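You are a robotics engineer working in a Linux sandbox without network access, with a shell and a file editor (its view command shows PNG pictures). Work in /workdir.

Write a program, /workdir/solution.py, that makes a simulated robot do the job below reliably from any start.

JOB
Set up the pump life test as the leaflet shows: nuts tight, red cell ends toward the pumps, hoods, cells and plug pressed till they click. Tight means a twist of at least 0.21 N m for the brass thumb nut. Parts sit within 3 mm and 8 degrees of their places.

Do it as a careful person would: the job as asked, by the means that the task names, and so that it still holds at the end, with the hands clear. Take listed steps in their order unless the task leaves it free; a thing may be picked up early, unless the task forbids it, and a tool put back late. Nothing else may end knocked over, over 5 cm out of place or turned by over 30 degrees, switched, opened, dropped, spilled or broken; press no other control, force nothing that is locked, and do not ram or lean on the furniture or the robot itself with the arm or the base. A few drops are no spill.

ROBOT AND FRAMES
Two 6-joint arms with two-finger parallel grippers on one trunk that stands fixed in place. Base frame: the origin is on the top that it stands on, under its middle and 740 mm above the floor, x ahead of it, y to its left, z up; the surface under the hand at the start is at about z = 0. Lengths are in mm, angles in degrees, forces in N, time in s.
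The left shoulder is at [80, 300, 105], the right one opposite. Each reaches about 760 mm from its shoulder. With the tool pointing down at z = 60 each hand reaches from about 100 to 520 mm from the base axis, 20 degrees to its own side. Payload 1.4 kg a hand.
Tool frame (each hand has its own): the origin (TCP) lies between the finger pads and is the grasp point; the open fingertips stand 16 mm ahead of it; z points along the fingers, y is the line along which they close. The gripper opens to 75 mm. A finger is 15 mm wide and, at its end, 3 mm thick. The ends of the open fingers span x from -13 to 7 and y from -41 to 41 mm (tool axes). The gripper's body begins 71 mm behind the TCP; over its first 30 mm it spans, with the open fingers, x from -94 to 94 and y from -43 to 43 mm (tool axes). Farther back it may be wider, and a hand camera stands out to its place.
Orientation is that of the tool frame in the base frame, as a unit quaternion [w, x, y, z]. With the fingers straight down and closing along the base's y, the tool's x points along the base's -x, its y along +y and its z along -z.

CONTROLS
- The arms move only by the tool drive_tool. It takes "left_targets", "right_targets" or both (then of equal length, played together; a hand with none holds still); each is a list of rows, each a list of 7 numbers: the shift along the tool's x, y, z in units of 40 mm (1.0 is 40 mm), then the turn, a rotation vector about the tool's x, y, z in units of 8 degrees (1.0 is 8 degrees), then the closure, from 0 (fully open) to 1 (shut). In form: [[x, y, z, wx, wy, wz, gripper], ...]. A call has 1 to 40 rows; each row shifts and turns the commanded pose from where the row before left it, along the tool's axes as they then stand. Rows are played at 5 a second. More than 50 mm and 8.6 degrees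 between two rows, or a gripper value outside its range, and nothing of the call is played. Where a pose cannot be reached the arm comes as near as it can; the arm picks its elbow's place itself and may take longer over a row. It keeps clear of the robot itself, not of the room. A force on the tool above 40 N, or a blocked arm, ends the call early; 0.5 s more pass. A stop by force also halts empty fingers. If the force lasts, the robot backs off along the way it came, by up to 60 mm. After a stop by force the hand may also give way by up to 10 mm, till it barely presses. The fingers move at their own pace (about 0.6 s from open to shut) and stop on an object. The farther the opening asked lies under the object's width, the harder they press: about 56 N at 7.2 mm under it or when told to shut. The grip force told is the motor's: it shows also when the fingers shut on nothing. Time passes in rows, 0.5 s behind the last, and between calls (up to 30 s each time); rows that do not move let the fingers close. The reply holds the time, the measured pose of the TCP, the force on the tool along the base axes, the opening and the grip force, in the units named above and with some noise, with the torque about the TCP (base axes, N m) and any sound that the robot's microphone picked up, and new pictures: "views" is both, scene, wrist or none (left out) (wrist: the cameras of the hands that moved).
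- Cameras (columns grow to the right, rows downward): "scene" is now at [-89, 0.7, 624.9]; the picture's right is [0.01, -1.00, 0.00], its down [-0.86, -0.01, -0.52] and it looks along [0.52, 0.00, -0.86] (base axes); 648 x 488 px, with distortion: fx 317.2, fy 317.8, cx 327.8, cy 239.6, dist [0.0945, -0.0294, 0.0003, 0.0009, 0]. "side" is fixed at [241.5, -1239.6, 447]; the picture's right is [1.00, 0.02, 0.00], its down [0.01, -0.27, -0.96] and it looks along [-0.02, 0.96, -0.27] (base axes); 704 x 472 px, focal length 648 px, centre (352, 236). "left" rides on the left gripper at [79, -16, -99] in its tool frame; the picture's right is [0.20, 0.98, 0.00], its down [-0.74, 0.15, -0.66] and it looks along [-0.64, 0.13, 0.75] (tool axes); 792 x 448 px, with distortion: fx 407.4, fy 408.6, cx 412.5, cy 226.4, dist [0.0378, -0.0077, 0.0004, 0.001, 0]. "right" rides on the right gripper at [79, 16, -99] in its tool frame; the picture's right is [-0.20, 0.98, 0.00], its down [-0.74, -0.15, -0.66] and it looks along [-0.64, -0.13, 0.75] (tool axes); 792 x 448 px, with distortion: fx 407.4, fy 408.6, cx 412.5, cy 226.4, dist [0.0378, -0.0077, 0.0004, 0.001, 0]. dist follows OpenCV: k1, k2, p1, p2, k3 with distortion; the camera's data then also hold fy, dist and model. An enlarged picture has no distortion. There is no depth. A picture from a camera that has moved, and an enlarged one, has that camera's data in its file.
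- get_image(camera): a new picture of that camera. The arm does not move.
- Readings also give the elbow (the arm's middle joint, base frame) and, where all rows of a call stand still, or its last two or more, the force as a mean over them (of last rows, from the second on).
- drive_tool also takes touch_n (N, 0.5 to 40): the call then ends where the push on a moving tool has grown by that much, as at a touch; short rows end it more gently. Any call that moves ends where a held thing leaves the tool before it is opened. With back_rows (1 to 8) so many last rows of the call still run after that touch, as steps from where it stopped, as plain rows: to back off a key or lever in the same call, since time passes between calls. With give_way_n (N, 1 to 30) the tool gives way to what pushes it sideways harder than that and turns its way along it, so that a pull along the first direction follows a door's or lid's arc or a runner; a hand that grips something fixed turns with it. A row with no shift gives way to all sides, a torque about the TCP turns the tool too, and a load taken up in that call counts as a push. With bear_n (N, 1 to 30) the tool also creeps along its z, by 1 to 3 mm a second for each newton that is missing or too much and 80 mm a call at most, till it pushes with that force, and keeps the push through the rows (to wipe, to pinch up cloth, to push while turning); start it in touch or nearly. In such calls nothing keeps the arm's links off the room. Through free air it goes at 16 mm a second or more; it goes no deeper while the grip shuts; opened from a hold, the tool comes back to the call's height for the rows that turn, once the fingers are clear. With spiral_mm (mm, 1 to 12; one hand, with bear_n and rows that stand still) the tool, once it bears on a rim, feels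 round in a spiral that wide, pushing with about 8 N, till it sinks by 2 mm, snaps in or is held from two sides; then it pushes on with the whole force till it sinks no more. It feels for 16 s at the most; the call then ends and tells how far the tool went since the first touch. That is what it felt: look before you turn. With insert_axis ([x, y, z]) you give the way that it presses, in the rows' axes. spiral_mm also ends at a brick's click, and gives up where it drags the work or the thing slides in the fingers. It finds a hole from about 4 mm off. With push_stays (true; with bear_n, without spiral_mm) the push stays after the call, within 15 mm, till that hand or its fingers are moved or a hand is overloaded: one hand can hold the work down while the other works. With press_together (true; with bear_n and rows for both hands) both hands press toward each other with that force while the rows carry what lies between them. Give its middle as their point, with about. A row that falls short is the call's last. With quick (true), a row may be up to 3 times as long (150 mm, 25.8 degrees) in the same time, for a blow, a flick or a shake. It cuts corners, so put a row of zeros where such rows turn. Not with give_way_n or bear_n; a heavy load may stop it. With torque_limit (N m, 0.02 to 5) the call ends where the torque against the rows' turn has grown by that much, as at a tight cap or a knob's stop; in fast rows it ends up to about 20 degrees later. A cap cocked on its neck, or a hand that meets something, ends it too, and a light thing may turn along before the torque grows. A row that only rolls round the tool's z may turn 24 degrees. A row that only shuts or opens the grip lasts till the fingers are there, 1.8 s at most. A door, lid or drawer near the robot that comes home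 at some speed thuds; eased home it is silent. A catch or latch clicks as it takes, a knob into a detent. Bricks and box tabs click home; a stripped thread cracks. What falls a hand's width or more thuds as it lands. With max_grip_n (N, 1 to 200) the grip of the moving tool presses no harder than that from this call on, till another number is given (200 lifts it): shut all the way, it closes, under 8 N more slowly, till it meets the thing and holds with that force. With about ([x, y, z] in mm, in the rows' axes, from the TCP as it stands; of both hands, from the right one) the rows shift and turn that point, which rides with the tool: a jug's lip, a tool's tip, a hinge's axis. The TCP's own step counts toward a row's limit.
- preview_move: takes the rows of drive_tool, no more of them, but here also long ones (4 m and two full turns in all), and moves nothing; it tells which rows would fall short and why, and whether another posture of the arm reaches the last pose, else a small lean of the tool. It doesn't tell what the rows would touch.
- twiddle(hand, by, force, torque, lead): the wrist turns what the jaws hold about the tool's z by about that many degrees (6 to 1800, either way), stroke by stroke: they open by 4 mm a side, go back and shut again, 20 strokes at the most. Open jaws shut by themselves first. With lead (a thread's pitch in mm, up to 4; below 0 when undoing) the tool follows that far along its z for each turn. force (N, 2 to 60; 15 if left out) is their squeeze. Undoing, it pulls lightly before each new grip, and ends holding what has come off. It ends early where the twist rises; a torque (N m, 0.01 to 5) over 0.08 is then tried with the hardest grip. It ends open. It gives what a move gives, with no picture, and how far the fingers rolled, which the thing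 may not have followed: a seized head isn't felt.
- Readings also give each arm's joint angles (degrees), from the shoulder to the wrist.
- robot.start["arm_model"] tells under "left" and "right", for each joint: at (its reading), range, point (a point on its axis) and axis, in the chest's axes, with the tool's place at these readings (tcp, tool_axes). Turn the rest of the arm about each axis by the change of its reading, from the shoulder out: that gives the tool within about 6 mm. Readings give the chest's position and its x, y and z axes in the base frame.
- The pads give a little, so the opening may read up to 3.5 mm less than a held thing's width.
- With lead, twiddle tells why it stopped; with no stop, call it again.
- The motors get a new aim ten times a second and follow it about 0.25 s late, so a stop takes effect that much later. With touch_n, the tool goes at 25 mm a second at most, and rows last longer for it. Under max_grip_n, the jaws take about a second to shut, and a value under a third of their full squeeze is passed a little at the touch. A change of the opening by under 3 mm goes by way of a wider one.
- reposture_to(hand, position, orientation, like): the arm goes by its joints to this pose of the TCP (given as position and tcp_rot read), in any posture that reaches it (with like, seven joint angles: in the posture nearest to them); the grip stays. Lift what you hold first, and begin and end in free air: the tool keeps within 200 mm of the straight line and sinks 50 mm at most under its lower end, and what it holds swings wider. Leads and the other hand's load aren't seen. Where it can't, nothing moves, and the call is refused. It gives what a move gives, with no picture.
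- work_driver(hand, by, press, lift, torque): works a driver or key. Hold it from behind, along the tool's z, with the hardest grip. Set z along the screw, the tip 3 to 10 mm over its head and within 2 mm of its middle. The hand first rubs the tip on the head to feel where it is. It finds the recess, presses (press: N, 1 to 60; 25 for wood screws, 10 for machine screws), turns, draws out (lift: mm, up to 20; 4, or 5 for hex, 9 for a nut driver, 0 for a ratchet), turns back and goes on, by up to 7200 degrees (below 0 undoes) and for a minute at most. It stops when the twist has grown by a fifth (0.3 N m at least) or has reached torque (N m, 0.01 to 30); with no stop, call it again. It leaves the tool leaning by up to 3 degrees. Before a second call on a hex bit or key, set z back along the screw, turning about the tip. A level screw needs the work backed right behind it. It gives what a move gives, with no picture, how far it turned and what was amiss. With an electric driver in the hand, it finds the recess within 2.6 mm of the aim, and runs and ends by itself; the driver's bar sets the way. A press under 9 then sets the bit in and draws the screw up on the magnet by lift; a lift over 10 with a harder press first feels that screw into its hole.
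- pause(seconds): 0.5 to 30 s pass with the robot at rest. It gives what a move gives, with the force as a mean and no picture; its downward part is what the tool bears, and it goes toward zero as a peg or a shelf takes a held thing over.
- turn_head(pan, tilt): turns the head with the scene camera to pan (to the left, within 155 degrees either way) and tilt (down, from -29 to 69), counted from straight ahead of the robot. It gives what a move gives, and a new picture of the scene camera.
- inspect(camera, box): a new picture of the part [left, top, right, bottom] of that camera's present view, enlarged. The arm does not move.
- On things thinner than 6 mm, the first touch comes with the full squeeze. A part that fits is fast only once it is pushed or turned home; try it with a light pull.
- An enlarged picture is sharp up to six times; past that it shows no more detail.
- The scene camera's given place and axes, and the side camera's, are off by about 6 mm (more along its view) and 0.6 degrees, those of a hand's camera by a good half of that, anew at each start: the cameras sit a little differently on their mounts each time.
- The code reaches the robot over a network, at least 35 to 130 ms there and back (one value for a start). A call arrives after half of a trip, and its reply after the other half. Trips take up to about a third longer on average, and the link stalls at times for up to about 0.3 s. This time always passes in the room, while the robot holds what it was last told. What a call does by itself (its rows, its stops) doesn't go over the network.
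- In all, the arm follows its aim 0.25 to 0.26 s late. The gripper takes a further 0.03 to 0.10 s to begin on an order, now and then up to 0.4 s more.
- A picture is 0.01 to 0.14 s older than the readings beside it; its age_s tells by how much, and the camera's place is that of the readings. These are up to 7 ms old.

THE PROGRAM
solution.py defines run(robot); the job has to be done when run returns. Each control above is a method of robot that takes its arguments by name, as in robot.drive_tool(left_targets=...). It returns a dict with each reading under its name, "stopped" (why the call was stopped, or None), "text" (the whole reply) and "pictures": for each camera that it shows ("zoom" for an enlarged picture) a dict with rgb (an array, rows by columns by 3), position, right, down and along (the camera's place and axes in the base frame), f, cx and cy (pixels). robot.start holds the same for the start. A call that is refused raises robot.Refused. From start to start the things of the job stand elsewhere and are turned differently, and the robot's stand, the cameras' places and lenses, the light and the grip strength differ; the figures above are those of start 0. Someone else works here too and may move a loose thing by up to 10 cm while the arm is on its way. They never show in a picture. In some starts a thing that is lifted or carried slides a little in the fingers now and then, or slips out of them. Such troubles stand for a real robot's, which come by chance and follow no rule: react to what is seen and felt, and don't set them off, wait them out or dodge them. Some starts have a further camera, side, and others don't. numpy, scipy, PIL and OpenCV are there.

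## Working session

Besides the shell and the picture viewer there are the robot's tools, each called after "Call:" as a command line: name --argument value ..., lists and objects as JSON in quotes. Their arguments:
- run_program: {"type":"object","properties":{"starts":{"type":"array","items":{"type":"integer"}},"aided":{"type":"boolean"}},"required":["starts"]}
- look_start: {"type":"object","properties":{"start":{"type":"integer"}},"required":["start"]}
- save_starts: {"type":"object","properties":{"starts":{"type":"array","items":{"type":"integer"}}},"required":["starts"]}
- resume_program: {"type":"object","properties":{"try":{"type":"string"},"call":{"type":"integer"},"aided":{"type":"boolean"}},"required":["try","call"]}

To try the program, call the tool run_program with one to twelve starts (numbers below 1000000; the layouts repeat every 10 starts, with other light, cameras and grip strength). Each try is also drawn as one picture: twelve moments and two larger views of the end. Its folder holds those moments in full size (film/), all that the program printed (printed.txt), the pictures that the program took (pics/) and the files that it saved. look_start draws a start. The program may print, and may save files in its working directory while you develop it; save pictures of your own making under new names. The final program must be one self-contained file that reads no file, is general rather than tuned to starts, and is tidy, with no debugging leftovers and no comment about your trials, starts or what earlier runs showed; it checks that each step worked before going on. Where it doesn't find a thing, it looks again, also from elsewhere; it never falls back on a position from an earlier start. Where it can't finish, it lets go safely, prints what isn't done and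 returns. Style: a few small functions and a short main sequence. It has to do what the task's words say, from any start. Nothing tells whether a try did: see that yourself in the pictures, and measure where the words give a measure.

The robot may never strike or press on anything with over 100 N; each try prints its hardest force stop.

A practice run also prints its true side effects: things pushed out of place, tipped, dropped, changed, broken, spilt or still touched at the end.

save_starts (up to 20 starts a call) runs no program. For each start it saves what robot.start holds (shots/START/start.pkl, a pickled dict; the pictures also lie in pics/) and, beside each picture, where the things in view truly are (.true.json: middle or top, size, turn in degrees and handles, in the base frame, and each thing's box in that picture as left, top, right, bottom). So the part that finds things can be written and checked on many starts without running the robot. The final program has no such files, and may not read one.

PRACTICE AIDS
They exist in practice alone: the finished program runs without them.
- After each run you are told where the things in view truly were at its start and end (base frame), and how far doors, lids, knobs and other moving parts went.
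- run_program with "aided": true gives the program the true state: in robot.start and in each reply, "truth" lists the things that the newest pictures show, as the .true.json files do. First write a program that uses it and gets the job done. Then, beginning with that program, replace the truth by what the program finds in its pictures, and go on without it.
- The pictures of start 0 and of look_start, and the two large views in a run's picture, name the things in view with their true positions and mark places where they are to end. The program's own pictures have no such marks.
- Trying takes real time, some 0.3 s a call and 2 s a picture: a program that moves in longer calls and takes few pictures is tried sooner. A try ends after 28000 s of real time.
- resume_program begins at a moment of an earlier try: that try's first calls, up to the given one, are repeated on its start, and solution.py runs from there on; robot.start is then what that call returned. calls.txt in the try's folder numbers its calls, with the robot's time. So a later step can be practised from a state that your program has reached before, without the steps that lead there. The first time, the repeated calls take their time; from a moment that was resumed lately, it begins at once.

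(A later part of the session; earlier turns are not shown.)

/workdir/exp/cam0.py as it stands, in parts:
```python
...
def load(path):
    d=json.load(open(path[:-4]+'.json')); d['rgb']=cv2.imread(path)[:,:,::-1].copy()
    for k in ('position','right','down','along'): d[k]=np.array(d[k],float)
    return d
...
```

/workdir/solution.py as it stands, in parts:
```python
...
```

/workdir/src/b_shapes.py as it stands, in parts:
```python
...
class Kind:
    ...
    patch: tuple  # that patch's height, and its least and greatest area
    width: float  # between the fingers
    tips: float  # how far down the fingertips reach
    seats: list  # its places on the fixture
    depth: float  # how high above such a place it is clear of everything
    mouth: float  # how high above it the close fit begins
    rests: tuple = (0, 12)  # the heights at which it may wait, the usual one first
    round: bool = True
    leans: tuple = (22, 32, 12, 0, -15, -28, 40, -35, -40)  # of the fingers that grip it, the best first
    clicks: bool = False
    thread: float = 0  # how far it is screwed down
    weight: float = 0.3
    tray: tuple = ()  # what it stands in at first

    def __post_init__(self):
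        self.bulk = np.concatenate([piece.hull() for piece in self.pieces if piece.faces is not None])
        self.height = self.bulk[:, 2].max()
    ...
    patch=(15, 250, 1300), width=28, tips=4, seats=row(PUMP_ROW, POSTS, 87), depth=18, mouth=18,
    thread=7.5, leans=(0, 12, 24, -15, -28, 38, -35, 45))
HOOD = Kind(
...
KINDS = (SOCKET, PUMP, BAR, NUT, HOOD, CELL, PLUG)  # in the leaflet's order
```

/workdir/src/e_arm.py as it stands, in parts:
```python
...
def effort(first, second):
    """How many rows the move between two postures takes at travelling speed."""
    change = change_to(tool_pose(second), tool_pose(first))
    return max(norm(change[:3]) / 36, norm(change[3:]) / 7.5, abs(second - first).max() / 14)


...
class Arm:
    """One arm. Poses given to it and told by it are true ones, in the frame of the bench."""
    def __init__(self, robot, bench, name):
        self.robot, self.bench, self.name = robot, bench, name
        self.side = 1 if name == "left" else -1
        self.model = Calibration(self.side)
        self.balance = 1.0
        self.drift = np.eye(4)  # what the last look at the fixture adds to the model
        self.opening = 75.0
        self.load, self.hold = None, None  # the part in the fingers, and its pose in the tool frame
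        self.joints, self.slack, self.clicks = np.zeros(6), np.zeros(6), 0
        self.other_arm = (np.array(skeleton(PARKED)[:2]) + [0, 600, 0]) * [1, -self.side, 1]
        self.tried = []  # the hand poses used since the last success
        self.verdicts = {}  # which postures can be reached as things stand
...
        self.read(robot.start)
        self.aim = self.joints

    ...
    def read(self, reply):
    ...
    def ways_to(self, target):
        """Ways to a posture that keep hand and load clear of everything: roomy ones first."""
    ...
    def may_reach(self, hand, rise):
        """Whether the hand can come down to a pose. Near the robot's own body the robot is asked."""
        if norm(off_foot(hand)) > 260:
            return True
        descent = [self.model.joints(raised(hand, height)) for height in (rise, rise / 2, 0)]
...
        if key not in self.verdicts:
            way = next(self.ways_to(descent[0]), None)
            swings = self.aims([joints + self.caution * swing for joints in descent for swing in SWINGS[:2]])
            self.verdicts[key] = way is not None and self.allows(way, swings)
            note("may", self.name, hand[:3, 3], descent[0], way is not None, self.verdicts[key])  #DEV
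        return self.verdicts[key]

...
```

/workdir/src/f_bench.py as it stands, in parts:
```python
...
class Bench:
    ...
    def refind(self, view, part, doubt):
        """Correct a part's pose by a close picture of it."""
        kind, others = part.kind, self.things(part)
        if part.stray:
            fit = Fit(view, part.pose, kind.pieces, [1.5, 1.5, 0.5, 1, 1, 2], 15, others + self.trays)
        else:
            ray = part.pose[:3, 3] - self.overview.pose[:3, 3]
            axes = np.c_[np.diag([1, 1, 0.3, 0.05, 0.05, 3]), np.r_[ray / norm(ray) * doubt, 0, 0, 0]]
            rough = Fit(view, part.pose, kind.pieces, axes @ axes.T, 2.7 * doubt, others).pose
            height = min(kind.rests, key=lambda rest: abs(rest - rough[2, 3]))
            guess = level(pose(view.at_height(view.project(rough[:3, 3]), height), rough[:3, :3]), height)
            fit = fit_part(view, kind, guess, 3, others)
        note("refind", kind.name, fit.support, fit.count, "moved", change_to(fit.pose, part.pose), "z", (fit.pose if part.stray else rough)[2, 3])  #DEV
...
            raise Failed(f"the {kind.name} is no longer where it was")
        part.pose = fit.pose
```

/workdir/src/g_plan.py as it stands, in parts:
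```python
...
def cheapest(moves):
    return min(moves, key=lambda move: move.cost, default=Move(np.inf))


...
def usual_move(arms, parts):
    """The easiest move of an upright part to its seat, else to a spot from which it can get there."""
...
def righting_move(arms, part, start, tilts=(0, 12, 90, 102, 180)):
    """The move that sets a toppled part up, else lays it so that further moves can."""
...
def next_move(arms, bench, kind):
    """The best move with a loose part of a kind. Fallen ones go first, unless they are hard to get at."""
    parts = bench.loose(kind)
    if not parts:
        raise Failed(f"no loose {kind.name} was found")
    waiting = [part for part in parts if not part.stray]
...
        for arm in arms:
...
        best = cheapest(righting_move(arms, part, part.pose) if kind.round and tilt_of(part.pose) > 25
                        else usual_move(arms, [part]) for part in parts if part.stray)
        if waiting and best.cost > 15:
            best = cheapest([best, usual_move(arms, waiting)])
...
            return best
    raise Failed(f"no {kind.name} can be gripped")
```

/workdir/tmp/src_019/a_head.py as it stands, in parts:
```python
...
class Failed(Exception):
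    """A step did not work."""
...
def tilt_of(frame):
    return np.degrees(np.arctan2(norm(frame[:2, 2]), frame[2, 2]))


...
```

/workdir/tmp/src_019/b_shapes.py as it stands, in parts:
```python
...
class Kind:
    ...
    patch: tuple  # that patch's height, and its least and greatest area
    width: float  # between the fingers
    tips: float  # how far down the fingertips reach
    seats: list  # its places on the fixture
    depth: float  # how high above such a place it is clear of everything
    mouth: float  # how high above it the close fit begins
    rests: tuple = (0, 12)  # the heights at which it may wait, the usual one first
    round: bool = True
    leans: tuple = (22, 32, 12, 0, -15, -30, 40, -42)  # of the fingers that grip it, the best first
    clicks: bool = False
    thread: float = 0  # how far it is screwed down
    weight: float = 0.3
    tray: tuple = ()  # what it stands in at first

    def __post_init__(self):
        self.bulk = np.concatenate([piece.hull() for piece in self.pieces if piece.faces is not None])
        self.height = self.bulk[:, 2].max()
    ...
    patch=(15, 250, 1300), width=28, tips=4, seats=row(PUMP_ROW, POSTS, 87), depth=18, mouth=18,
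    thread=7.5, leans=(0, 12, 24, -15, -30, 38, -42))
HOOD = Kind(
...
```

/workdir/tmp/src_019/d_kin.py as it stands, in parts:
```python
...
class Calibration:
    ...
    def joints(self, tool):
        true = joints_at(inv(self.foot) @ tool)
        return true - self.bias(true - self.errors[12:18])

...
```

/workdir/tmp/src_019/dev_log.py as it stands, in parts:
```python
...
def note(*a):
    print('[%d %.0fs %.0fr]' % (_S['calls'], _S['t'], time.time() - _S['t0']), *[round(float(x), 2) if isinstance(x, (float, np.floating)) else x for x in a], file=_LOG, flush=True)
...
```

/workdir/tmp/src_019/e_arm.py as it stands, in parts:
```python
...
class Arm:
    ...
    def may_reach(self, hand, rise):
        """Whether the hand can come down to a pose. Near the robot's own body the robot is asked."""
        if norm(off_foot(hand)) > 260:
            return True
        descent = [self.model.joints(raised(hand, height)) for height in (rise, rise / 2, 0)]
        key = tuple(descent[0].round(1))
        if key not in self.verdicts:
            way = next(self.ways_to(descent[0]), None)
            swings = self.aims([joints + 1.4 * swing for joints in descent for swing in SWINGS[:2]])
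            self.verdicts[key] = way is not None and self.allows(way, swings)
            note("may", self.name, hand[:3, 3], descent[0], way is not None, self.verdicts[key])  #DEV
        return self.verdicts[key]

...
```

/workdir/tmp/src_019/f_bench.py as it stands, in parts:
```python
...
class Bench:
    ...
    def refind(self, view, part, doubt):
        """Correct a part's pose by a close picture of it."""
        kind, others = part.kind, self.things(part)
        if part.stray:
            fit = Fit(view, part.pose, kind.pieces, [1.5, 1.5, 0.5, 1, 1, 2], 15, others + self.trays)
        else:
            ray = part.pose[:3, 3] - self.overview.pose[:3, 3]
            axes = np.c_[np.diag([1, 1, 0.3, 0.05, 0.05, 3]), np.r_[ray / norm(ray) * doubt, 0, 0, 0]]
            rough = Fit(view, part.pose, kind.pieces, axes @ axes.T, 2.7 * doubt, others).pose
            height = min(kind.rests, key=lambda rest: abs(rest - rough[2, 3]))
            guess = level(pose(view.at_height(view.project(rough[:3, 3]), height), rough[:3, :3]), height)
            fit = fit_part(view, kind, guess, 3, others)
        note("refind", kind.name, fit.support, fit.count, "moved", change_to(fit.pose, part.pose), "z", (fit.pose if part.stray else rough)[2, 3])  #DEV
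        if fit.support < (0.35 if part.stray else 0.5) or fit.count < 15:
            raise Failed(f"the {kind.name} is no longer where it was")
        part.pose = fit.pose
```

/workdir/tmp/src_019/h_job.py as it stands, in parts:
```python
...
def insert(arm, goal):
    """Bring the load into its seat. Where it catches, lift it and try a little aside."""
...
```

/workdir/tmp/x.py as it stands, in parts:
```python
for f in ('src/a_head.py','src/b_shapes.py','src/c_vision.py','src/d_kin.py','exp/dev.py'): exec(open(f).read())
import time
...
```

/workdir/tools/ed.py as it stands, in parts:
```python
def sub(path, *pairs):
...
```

```bash
cd /workdir && cat > /tmp/e4.py <<'E'
import sys; sys.path.insert(0,'tools')
from ed import sub
sub('b_shapes.py',"(22, 32, 12, 0, -15, -30, 40, -42)","(22, 32, 12, 0, -15, -28, 40, -35, -40)","(0, 12, 24, -15, -30, 38, -42)","(0, 12, 24, -15, -28, 38, -35, 45)")
sub('f_bench.py',"if fit.support < (0.35 if part.stray else 0.5) or fit.count < 15:","if fit.support < 0.38 or fit.count < 15:")
sub('e_arm.py',"joints + 1.4 * swing for","joints + self.caution * swing for",
"        key = tuple(descent[0].round(1))\n","        key = (self.caution, *descent[0].round(1))\n",
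"        self.read(robot.start)\n","        self.caution = 1.0  # how many swings' room a posture must have near the robot's body\n        self.read(robot.start)\n")
sub('g_plan.py',
('    best = cheapest(righting_move(arms, part, part.pose) if',None),
'''    waiting = [part for part in parts if not part.stray]
    for caution in (1.4, 0.4):
        for arm in arms:
            arm.caution = caution
        best = cheapest(righting_move(arms, part, part.pose) if kind.round and tilt_of(part.pose) > 25
                        else usual_move(arms, [part]) for part in parts if part.stray)
        if waiting and best.cost > 15:
            best = cheapest([best, usual_move(arms, waiting)])
        if best.arm:
            return best
    raise Failed(f"no {kind.name} can be gripped")


''')
E
python3 /tmp/e4.py && cat > exp/h_drop.py <<'E'
# test harness: lets go of parts in mid-carry.  DROPS = {kind: count}; LAST = the last kind to fit
_travel = Arm.travel; _dropped = set()
def travel(self, target):
    k = self.load and self.load.kind
    key = k and (k.name, len(self.bench.open_seats[k]))
    if k and key not in _dropped and sum(n == k.name for n, _ in _dropped) < DROPS.get(k.name, 0) and effort(self.aim, target) > 2:
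        rng = np.random.default_rng(int(abs(self.joints.sum()) * 1e4))
        _dropped.add(key); way = next(filter(self.allows, self.ways_to(target))); n = rng.integers(1, len(way))
        rows = self.rows(way[:n + 2]); R = rows[self.name + '_targets']
        for r in R[n:]: r[6] = 1 - (k.width + 3) / 75
        self.drift = np.eye(4); self.read(self.robot.drive_tool(**rows)); self.aim = self.joints
        note('DROP', k.name, n, len(way), (self.hand @ self.hold)[:3, 3])
        self.load = None; self.gap = k.width
        raise Failed('a part was let go for the test')
    _travel(self, target)
Arm.travel = travel
_fit_all = fit_all
def fit_all(kind, arms, bench):
    if KINDS.index(kind) <= [k.name for k in KINDS].index(LAST): _fit_all(kind, arms, bench)
E
python3 tools/build.py "DROPS=dict(pump=3,bar=1); LAST='bar'" exp/h_drop.py
```

```text
1745 lines
```

Call:
run_program --starts '[230,231,232,233,234,235,236,237]'

```text
start 230: the program ran to its end; ended at 1151 s after 801 calls; force stops 0; side effects: none; picture: runs/020_start230/film.png
truly, at the start (base frame, mm): clamp bar middle [470.0, -3.0, 20.0], turned -89.0 degrees; contact socket middle [166.0, 268.0, 13.0], turned -88.0 degrees; green-banded pump middle [390.0, 275.0, 55.0], turned -90.0 degrees; contact socket middle [151.0, 137.0, 13.0], turned -119.0 degrees; green-banded pump middle [450.0, 275.0, 55.0], turned -20.0 degrees; contact socket middle [300.0, 299.0, 13.0], turned -96.0 degrees; green-banded pump middle [390.0, 215.0, 55.0], turned 50.0 degrees; contact socket middle [294.0, 186.0, 13.0], turned -80.0 degrees; green-banded pump middle [450.0, 215.0, 55.0], turned 120.0 degrees; blue battery cell middle [450.0, -198.0, 13.0], turned -90.0 degrees; mist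 hood middle [119.0, -139.0, 25.0], turned -59.0 degrees; blue battery cell middle [450.0, -244.0, 13.0], turned 90.0 degrees; mist hood middle [174.0, -175.0, 25.0], turned -73.0 degrees; blue battery cell middle [450.0, -290.0, 13.0], turned 90.0 degrees; mist hood middle [288.0, -196.0, 25.0], turned -112.0 degrees; blue battery cell middle [450.0, -336.0, 13.0], turned -90.0 degrees
truly, at the end (base frame, mm): clamp bar middle [349.0, -5.0, 86.0], turned -90.0 degrees; contact socket middle [350.0, 70.0, 25.0], turned 167.0 degrees; green-banded pump middle [349.0, -30.0, 65.0], turned 18.0 degrees; contact socket middle [349.0, 20.0, 25.0], turned -130.0 degrees; green-banded pump middle [349.0, 69.0, 65.0], turned -88.0 degrees; contact socket middle [350.0, -81.0, 25.0], turned -179.0 degrees; green-banded pump middle [349.0, -80.0, 65.0], turned 39.0 degrees; contact socket middle [349.0, -30.0, 25.0], turned -106.0 degrees; green-banded pump middle [349.0, 21.0, 65.0], turned 96.0 degrees; blue battery cell middle [450.0, -198.0, 13.0], turned -90.0 degrees; mist hood middle [119.0, -139.0, 25.0], turned -59.0 degrees; blue battery cell middle [450.0, -244.0, 13.0], turned 90.0 degrees; mist hood middle [174.0, -175.0, 25.0], turned -73.0 degrees; blue battery cell middle [450.0, -290.0, 13.0], turned 90.0 degrees; mist hood middle [288.0, -196.0, 25.0], turned -112.0 degrees; blue battery cell middle [450.0, -336.0, 13.0], turned -90.0 degrees
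Trying again, as a part was let go for the test.
Trying again, as a part was let go for the test.
Trying again, as the pump is no longer where it was.
Trying again, as a part was let go for the test.
Trying again, as a part was let go for the test.
Trying again, as the right arm did not arrive.
The pump life test is set up.

start 231: the program ran to its end; ended at 789 s after 569 calls; force stops 0; side effects: none; picture: runs/020_start231/film.png
truly, at the start (base frame, mm): clamp bar middle [420.0, 45.0, 20.0], turned -90.0 degrees; contact socket middle [137.0, 330.0, 13.0], turned -82.0 degrees; green-banded pump middle [340.0, 325.0, 55.0], turned -90.0 degrees; contact socket middle [131.0, 213.0, 13.0], turned -100.0 degrees; green-banded pump middle [400.0, 325.0, 55.0], turned -20.0 degrees; contact socket middle [194.0, 246.0, 13.0], turned -68.0 degrees; green-banded pump middle [340.0, 265.0, 55.0], turned 50.0 degrees; contact socket middle [267.0, 269.0, 13.0], turned -95.0 degrees; green-banded pump middle [400.0, 265.0, 55.0], turned 120.0 degrees; blue battery cell middle [400.0, -148.0, 13.0], turned -90.0 degrees; mist hood middle [148.0, -124.0, 25.0], turned -82.0 degrees; blue battery cell middle [400.0, -194.0, 13.0], turned 90.0 degrees; mist hood middle [151.0, -254.0, 25.0], turned -53.0 degrees; blue battery cell middle [403.0, -255.0, 13.0], turned 90.0 degrees; mist hood middle [154.0, -180.0, 25.0], turned -86.0 degrees; blue battery cell middle [400.0, -286.0, 13.0], turned -90.0 degrees
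truly, at the end (base frame, mm): clamp bar middle [299.0, 45.0, 86.0], turned -90.0 degrees; contact socket middle [299.0, 120.0, 25.0], turned -150.0 degrees; green-banded pump middle [300.0, 69.0, 65.0], turned -102.0 degrees; contact socket middle [299.0, 70.0, 25.0], turned -145.0 degrees; green-banded pump middle [299.0, 21.0, 65.0], turned -48.0 degrees; contact socket middle [299.0, -30.0, 25.0], turned -169.0 degrees; green-banded pump middle [299.0, -29.0, 65.0], turned 22.0 degrees; contact socket middle [299.0, 20.0, 25.0], turned -166.0 degrees; green-banded pump middle [300.0, 120.0, 65.0], turned 47.0 degrees; blue battery cell middle [400.0, -148.0, 13.0], turned -90.0 degrees; mist hood middle [148.0, -124.0, 25.0], turned -82.0 degrees; blue battery cell middle [400.0, -194.0, 13.0], turned 90.0 degrees; mist hood middle [151.0, -254.0, 25.0], turned -53.0 degrees; blue battery cell middle [403.0, -255.0, 13.0], turned 90.0 degrees; mist hood middle [154.0, -180.0, 25.0], turned -86.0 degrees; blue battery cell middle [400.0, -286.0, 13.0], turned -90.0 degrees
Trying again, as a part was let go for the test.
Trying again, as a part was let go for the test.
Trying again, as a part was let go for the test.
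Trying again, as a part was let go for the test.
The pump life test is set up.

start 232: the program ran to its end; ended at 1315 s after 966 calls; force stops 0; side effects: none; picture: runs/020_start232/film.png
truly, at the start (base frame, mm): clamp bar middle [470.0, -5.0, 20.0], turned -90.0 degrees; contact socket middle [150.0, 241.0, 13.0], turned -88.0 degrees; green-banded pump middle [390.0, 275.0, 55.0], turned -90.0 degrees; contact socket middle [156.0, 110.0, 13.0], turned -78.0 degrees; green-banded pump middle [450.0, 275.0, 55.0], turned -20.0 degrees; contact socket middle [277.0, 271.0, 13.0], turned -68.0 degrees; green-banded pump middle [390.0, 215.0, 55.0], turned 50.0 degrees; contact socket middle [291.0, 204.0, 13.0], turned -85.0 degrees; green-banded pump middle [450.0, 215.0, 55.0], turned 120.0 degrees; blue battery cell middle [450.0, -198.0, 13.0], turned -90.0 degrees; mist hood middle [181.0, -186.0, 25.0], turned -56.0 degrees; blue battery cell middle [450.0, -244.0, 13.0], turned 90.0 degrees; mist hood middle [238.0, -269.0, 25.0], turned -76.0 degrees; blue battery cell middle [457.0, -275.0, 13.0], turned 90.0 degrees; mist hood middle [351.0, -194.0, 25.0], turned -92.0 degrees; blue battery cell middle [439.0, -336.0, 13.0], turned -91.0 degrees
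truly, at the end (base frame, mm): clamp bar middle [400.0, -14.0, 14.0], turned -90.0 degrees; contact socket middle [350.0, 70.0, 25.0], turned -164.0 degrees; green-banded pump middle [350.0, 70.0, 65.0], turned -63.0 degrees; contact socket middle [350.0, -79.0, 25.0], turned -116.0 degrees; green-banded pump middle [350.0, -31.0, 65.0], turned -3.0 degrees; contact socket middle [350.0, 19.0, 25.0], turned -122.0 degrees; green-banded pump middle [350.0, -79.0, 65.0], turned -11.0 degrees; contact socket middle [350.0, -30.0, 25.0], turned -114.0 degrees; green-banded pump middle [349.0, 18.0, 65.0], turned 10.0 degrees; blue battery cell middle [450.0, -198.0, 13.0], turned -90.0 degrees; mist hood middle [181.0, -186.0, 25.0], turned -56.0 degrees; blue battery cell middle [450.0, -244.0, 13.0], turned 90.0 degrees; mist hood middle [238.0, -269.0, 25.0], turned -76.0 degrees; blue battery cell middle [457.0, -275.0, 13.0], turned 90.0 degrees; mist hood middle [351.0, -194.0, 25.0], turned -92.0 degrees; blue battery cell middle [439.0, -336.0, 13.0], turned -91.0 degrees
Trying again, as a part was let go for the test.
Trying again, as a part was let go for the test.
Trying again, as a part was let go for the test.
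Trying again, as a part was let go for the test.
Trying again, as no bar can be gripped.
Trying again, as no bar can be gripped.
Trying again, as no bar can be gripped.
Trying again, as no bar can be gripped.
Trying again, as no bar can be gripped.
Trying again, as no bar can be gripped.
Stopped, as no bar can be gripped. Not fitted: 1 bar, 2 nut, 4 hood, 4 cell, 1 plug.

start 233: the program ran to its end; ended at 746 s after 496 calls; force stops 0; side effects: none; picture: runs/020_start233/film.png
truly, at the start (base frame, mm): clamp bar middle [473.0, -3.0, 20.0], turned -90.0 degrees; contact socket middle [155.0, 184.0, 13.0], turned -80.0 degrees; green-banded pump middle [390.0, 275.0, 55.0], turned -90.0 degrees; contact socket middle [154.0, 97.0, 13.0], turned -81.0 degrees; green-banded pump middle [450.0, 275.0, 55.0], turned -20.0 degrees; contact socket middle [196.0, 301.0, 13.0], turned -113.0 degrees; green-banded pump middle [390.0, 215.0, 55.0], turned 50.0 degrees; contact socket middle [236.0, 228.0, 13.0], turned -100.0 degrees; green-banded pump middle [450.0, 215.0, 55.0], turned 120.0 degrees; blue battery cell middle [450.0, -198.0, 13.0], turned -90.0 degrees; mist hood middle [155.0, -158.0, 25.0], turned -51.0 degrees; blue battery cell middle [437.0, -259.0, 13.0], turned 89.0 degrees; mist hood middle [245.0, -293.0, 25.0], turned -64.0 degrees; blue battery cell middle [450.0, -290.0, 13.0], turned 90.0 degrees; mist hood middle [378.0, -214.0, 25.0], turned -86.0 degrees; blue battery cell middle [450.0, -336.0, 13.0], turned -90.0 degrees
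truly, at the end (base frame, mm): clamp bar middle [349.0, -5.0, 86.0], turned -90.0 degrees; contact socket middle [351.0, 20.0, 25.0], turned -117.0 degrees; green-banded pump middle [350.0, -81.0, 65.0], turned -32.0 degrees; contact socket middle [350.0, -81.0, 25.0], turned -108.0 degrees; green-banded pump middle [350.0, 19.0, 65.0], turned -53.0 degrees; contact socket middle [349.0, 70.0, 25.0], turned 141.0 degrees; green-banded pump middle [350.0, -30.0, 65.0], turned 3.0 degrees; contact socket middle [350.0, -31.0, 25.0], turned -153.0 degrees; green-banded pump middle [349.0, 70.0, 65.0], turned 107.0 degrees; blue battery cell middle [450.0, -198.0, 13.0], turned -90.0 degrees; mist hood middle [155.0, -158.0, 25.0], turned -51.0 degrees; blue battery cell middle [437.0, -259.0, 13.0], turned 89.0 degrees; mist hood middle [245.0, -293.0, 25.0], turned -64.0 degrees; blue battery cell middle [450.0, -290.0, 13.0], turned 90.0 degrees; mist hood middle [378.0, -214.0, 25.0], turned -86.0 degrees; blue battery cell middle [450.0, -336.0, 13.0], turned -90.0 degrees
Trying again, as a part was let go for the test.
Trying again, as a part was let go for the test.
Trying again, as a part was let go for the test.
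Trying again, as a part was let go for the test.
The pump life test is set up.

start 234: the program ran to its end; ended at 951 s after 816 calls; force stops 0; side effects: lt pump0 is still touched; picture: runs/020_start234/film.png
truly, at the start (base frame, mm): clamp bar middle [420.0, 45.0, 20.0], turned -90.0 degrees; contact socket middle [200.0, 329.0, 13.0], turned -85.0 degrees; green-banded pump middle [340.0, 325.0, 55.0], turned -90.0 degrees; contact socket middle [115.0, 199.0, 13.0], turned -104.0 degrees; green-banded pump middle [400.0, 325.0, 55.0], turned -20.0 degrees; contact socket middle [198.0, 267.0, 13.0], turned -125.0 degrees; green-banded pump middle [340.0, 265.0, 55.0], turned 50.0 degrees; contact socket middle [273.0, 301.0, 13.0], turned -91.0 degrees; green-banded pump middle [400.0, 265.0, 55.0], turned 120.0 degrees; blue battery cell middle [400.0, -148.0, 13.0], turned -90.0 degrees; mist hood middle [104.0, -43.0, 25.0], turned -104.0 degrees; blue battery cell middle [400.0, -194.0, 13.0], turned 90.0 degrees; mist hood middle [90.0, -123.0, 25.0], turned -95.0 degrees; blue battery cell middle [400.0, -240.0, 13.0], turned 90.0 degrees; mist hood middle [181.0, -149.0, 25.0], turned -62.0 degrees; blue battery cell middle [399.0, -286.0, 13.0], turned -91.0 degrees
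truly, at the end (base frame, mm): clamp bar middle [420.0, 44.0, 20.0], turned -89.0 degrees; contact socket middle [300.0, 20.0, 25.0], turned 166.0 degrees; green-banded pump middle [56.0, 468.0, 225.0], turned -14.0 degrees; contact socket middle [370.0, 96.0, 17.0], turned -142.0 degrees; green-banded pump middle [400.0, 325.0, 55.0], turned -20.0 degrees; contact socket middle [300.0, 71.0, 25.0], turned 147.0 degrees; green-banded pump middle [376.0, -8.0, 13.0], turned -13.0 degrees; contact socket middle [365.0, -53.0, 17.0], turned -17.0 degrees; green-banded pump middle [401.0, 265.0, 55.0], turned 121.0 degrees; blue battery cell middle [400.0, -148.0, 13.0], turned -90.0 degrees; mist hood middle [104.0, -43.0, 25.0], turned -104.0 degrees; blue battery cell middle [400.0, -194.0, 13.0], turned 90.0 degrees; mist hood middle [90.0, -123.0, 25.0], turned -95.0 degrees; blue battery cell middle [400.0, -240.0, 13.0], turned 90.0 degrees; mist hood middle [181.0, -149.0, 25.0], turned -62.0 degrees; blue battery cell middle [399.0, -286.0, 13.0], turned -91.0 degrees
Trying again, as a part was let go for the test.
Trying again, as a part was let go for the test.
While withdrawing, the left arm has no free way.
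While withdrawing, the left arm has no free way.
While withdrawing, the left arm did not arrive.
While withdrawing, the left arm did not arrive.
While withdrawing, the left arm did not arrive.
Trying again, as something is in the way of the pump.
While withdrawing, the left arm did not arrive.
While withdrawing, the left arm did not arrive.
While withdrawing, the left arm did not arrive.
While withdrawing, the left arm did not arrive.
While withdrawing, the left arm did not arrive.
Trying again, as the left arm did not arrive.
While withdrawing, the left arm did not arrive.
While withdrawing, the left arm has no free way.
While withdrawing, the left arm did not arrive.
While withdrawing, the left arm has no free way.
Trying again, as the left arm did not arrive.
While withdrawing, the left arm has no free way.
While withdrawing, the left arm did not arrive.
While withdrawing, the left arm did not arrive.
While withdrawing, the left arm did not arrive.
While withdrawing, the left arm did not arrive.
Trying again, as the left arm did not arrive.
While withdrawing, the left arm did not arrive.
While withdrawing, the left arm did not arrive.
While withdrawing, the left arm did not arrive.
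While withdrawing, the left arm has no free way.
Trying again, as the left arm did not arrive.
While withdrawing, the left arm did not arrive.
While withdrawing, the left arm has no free way.
While withdrawing, the left arm did not arrive.
While withdrawing, the left arm has no free way.
Stopped, as the left arm did not arrive. Not fitted: 3 pump, 1 bar, 2 nut, 4 hood, 4 cell, 1 plug.

start 235: the program ran to its end; ended at 1051 s after 748 calls; force stops 0; side effects: none; picture: runs/020_start235/film.png
truly, at the start (base frame, mm): clamp bar middle [470.0, 45.0, 20.0], turned -90.0 degrees; contact socket middle [154.0, 260.0, 13.0], turned -80.0 degrees; green-banded pump middle [390.0, 325.0, 55.0], turned -90.0 degrees; contact socket middle [178.0, 147.0, 13.0], turned -76.0 degrees; green-banded pump middle [450.0, 325.0, 55.0], turned -20.0 degrees; contact socket middle [222.0, 313.0, 13.0], turned -51.0 degrees; green-banded pump middle [390.0, 265.0, 55.0], turned 50.0 degrees; contact socket middle [294.0, 294.0, 13.0], turned -68.0 degrees; green-banded pump middle [450.0, 265.0, 55.0], turned 120.0 degrees; blue battery cell middle [450.0, -148.0, 13.0], turned -90.0 degrees; mist hood middle [109.0, -60.0, 25.0], turned -58.0 degrees; blue battery cell middle [451.0, -213.0, 13.0], turned 90.0 degrees; mist hood middle [127.0, -223.0, 25.0], turned -59.0 degrees; blue battery cell middle [450.0, -240.0, 13.0], turned 90.0 degrees; mist hood middle [360.0, -166.0, 25.0], turned -68.0 degrees; blue battery cell middle [450.0, -286.0, 13.0], turned -90.0 degrees
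truly, at the end (base frame, mm): clamp bar middle [471.0, 47.0, 20.0], turned -93.0 degrees; contact socket middle [350.0, 120.0, 25.0], turned -169.0 degrees; green-banded pump middle [350.0, 19.0, 65.0], turned 74.0 degrees; contact socket middle [350.0, 19.0, 25.0], turned -91.0 degrees; green-banded pump middle [408.0, 34.0, 12.0], turned 8.0 degrees; contact socket middle [350.0, 70.0, 25.0], turned -127.0 degrees; green-banded pump middle [352.0, -30.0, 65.0], turned -32.0 degrees; contact socket middle [351.0, -30.0, 25.0], turned -171.0 degrees; green-banded pump middle [350.0, 70.0, 65.0], turned 45.0 degrees; blue battery cell middle [450.0, -148.0, 13.0], turned -90.0 degrees; mist hood middle [109.0, -60.0, 25.0], turned -58.0 degrees; blue battery cell middle [451.0, -213.0, 13.0], turned 90.0 degrees; mist hood middle [127.0, -223.0, 25.0], turned -59.0 degrees; blue battery cell middle [450.0, -240.0, 13.0], turned 90.0 degrees; mist hood middle [360.0, -166.0, 25.0], turned -68.0 degrees; blue battery cell middle [450.0, -286.0, 13.0], turned -90.0 degrees
Trying again, as the socket is no longer where it was.
Trying again, as a part was let go for the test.
Trying again, as a part was let go for the test.
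Trying again, as a part was let go for the test.
Trying again, as no pump can be gripped.
Trying again, as no pump can be gripped.
Trying again, as no pump can be gripped.
Trying again, as no pump can be gripped.
Stopped, as no pump can be gripped. Not fitted: 1 pump, 1 bar, 2 nut, 4 hood, 4 cell, 1 plug.

start 236: the program ran to its end; ended at 1744 s after 1222 calls; force stops 0; side effects: none; picture: runs/020_start236/film.png
truly, at the start (base frame, mm): clamp bar middle [470.0, -5.0, 20.0], turned -90.0 degrees; contact socket middle [165.0, 239.0, 13.0], turned -95.0 degrees; green-banded pump middle [390.0, 275.0, 55.0], turned -90.0 degrees; contact socket middle [115.0, 79.0, 13.0], turned -99.0 degrees; green-banded pump middle [450.0, 275.0, 55.0], turned -20.0 degrees; contact socket middle [234.0, 282.0, 13.0], turned -62.0 degrees; green-banded pump middle [390.0, 215.0, 55.0], turned 50.0 degrees; contact socket middle [260.0, 195.0, 13.0], turned -126.0 degrees; green-banded pump middle [450.0, 215.0, 55.0], turned 120.0 degrees; blue battery cell middle [450.0, -198.0, 13.0], turned -90.0 degrees; mist hood middle [163.0, -139.0, 25.0], turned -107.0 degrees; blue battery cell middle [450.0, -244.0, 13.0], turned 90.0 degrees; mist hood middle [119.0, -206.0, 25.0], turned -96.0 degrees; blue battery cell middle [450.0, -305.0, 13.0], turned 90.0 degrees; mist hood middle [238.0, -231.0, 25.0], turned -85.0 degrees; blue battery cell middle [450.0, -336.0, 13.0], turned -90.0 degrees
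truly, at the end (base frame, mm): clamp bar middle [405.0, -15.0, 12.0], turned -90.0 degrees; contact socket middle [349.0, 70.0, 25.0], turned -175.0 degrees; green-banded pump middle [349.0, -80.0, 65.0], turned 57.0 degrees; contact socket middle [349.0, -30.0, 25.0], turned -68.0 degrees; green-banded pump middle [349.0, 19.0, 65.0], turned -162.0 degrees; contact socket middle [349.0, 20.0, 25.0], turned -117.0 degrees; green-banded pump middle [349.0, -31.0, 65.0], turned -59.0 degrees; contact socket middle [350.0, -80.0, 25.0], turned 162.0 degrees; green-banded pump middle [349.0, 70.0, 65.0], turned 95.0 degrees; blue battery cell middle [450.0, -198.0, 13.0], turned -90.0 degrees; mist hood middle [163.0, -139.0, 25.0], turned -107.0 degrees; blue battery cell middle [450.0, -244.0, 13.0], turned 90.0 degrees; mist hood middle [119.0, -206.0, 25.0], turned -96.0 degrees; blue battery cell middle [450.0, -305.0, 13.0], turned 90.0 degrees; mist hood middle [233.0, -273.0, 25.0], turned -47.0 degrees; blue battery cell middle [450.0, -336.0, 13.0], turned -90.0 degrees
Trying again, as a part was let go for the test.
Trying again, as a part was let go for the test.
Trying again, as the right arm cannot reach that far.
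Trying again, as a part was let go for the test.
Trying again, as a part was let go for the test.
Trying again, as no loose bar was found.
Trying again, as no loose bar was found.
Trying again, as no loose bar was found.
Trying again, as no loose bar was found.
Trying again, as no loose bar was found.
Trying again, as no loose bar was found.
Stopped, as no loose bar was found. Not fitted: 1 bar, 2 nut, 4 hood, 4 cell, 1 plug.

start 237: the program ran to its end; ended at 963 s after 676 calls; force stops 0; side effects: none; picture: runs/020_start237/film.png
truly, at the start (base frame, mm): clamp bar middle [470.0, -5.0, 20.0], turned -90.0 degrees; contact socket middle [168.0, 270.0, 13.0], turned -96.0 degrees; green-banded pump middle [390.0, 275.0, 55.0], turned -90.0 degrees; contact socket middle [177.0, 146.0, 13.0], turned -78.0 degrees; green-banded pump middle [450.0, 275.0, 55.0], turned -20.0 degrees; contact socket middle [222.0, 250.0, 13.0], turned -79.0 degrees; green-banded pump middle [390.0, 215.0, 55.0], turned 50.0 degrees; contact socket middle [294.0, 246.0, 13.0], turned -72.0 degrees; green-banded pump middle [450.0, 215.0, 55.0], turned 120.0 degrees; blue battery cell middle [450.0, -198.0, 13.0], turned -90.0 degrees; mist hood middle [138.0, -160.0, 25.0], turned -110.0 degrees; blue battery cell middle [450.0, -244.0, 13.0], turned 90.0 degrees; mist hood middle [226.0, -219.0, 25.0], turned -98.0 degrees; blue battery cell middle [450.0, -290.0, 13.0], turned 90.0 degrees; mist hood middle [284.0, -222.0, 25.0], turned -102.0 degrees; blue battery cell middle [450.0, -336.0, 13.0], turned -90.0 degrees
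truly, at the end (base frame, mm): clamp bar middle [350.0, -6.0, 86.0], turned -90.0 degrees; contact socket middle [350.0, 71.0, 25.0], turned 166.0 degrees; green-banded pump middle [350.0, -81.0, 65.0], turned 149.0 degrees; contact socket middle [350.0, -29.0, 25.0], turned -98.0 degrees; green-banded pump middle [349.0, 19.0, 65.0], turned -137.0 degrees; contact socket middle [349.0, 19.0, 25.0], turned -148.0 degrees; green-banded pump middle [350.0, -29.0, 65.0], turned 11.0 degrees; contact socket middle [350.0, -81.0, 25.0], turned -147.0 degrees; green-banded pump middle [349.0, 71.0, 65.0], turned 94.0 degrees; blue battery cell middle [450.0, -198.0, 13.0], turned -90.0 degrees; mist hood middle [138.0, -160.0, 25.0], turned -110.0 degrees; blue battery cell middle [450.0, -244.0, 13.0], turned 90.0 degrees; mist hood middle [226.0, -219.0, 25.0], turned -98.0 degrees; blue battery cell middle [450.0, -290.0, 13.0], turned 90.0 degrees; mist hood middle [284.0, -222.0, 25.0], turned -102.0 degrees; blue battery cell middle [450.0, -336.0, 13.0], turned -90.0 degrees
Trying again, as a part was let go for the test.
Trying again, as a part was let go for the test.
Trying again, as a part was let go for the test.
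Trying again, as a part was let go for the test.
The pump life test is set up.
```

```bash
cd /workdir && ls && wc -l src/*.py && ls runs | tail -20
```

```text
exp
pics
runs
shots
solution.py
src
start0
tmp
tools
   84 src/a_head.py
  184 src/b_shapes.py
  169 src/c_vision.py
  111 src/d_kin.py
   54 src/dev_log.py
  422 src/e_arm.py
  196 src/f_bench.py
  143 src/g_plan.py
  362 src/h_job.py
 1725 total
017_start229
018_start220
019_start230
019_start231
019_start232
019_start233
019_start234
019_start235
019_start236
019_start237
019_start238
019_start239
020_start230
020_start231
020_start232
020_start233
020_start234
020_start235
020_start236
020_start237
```

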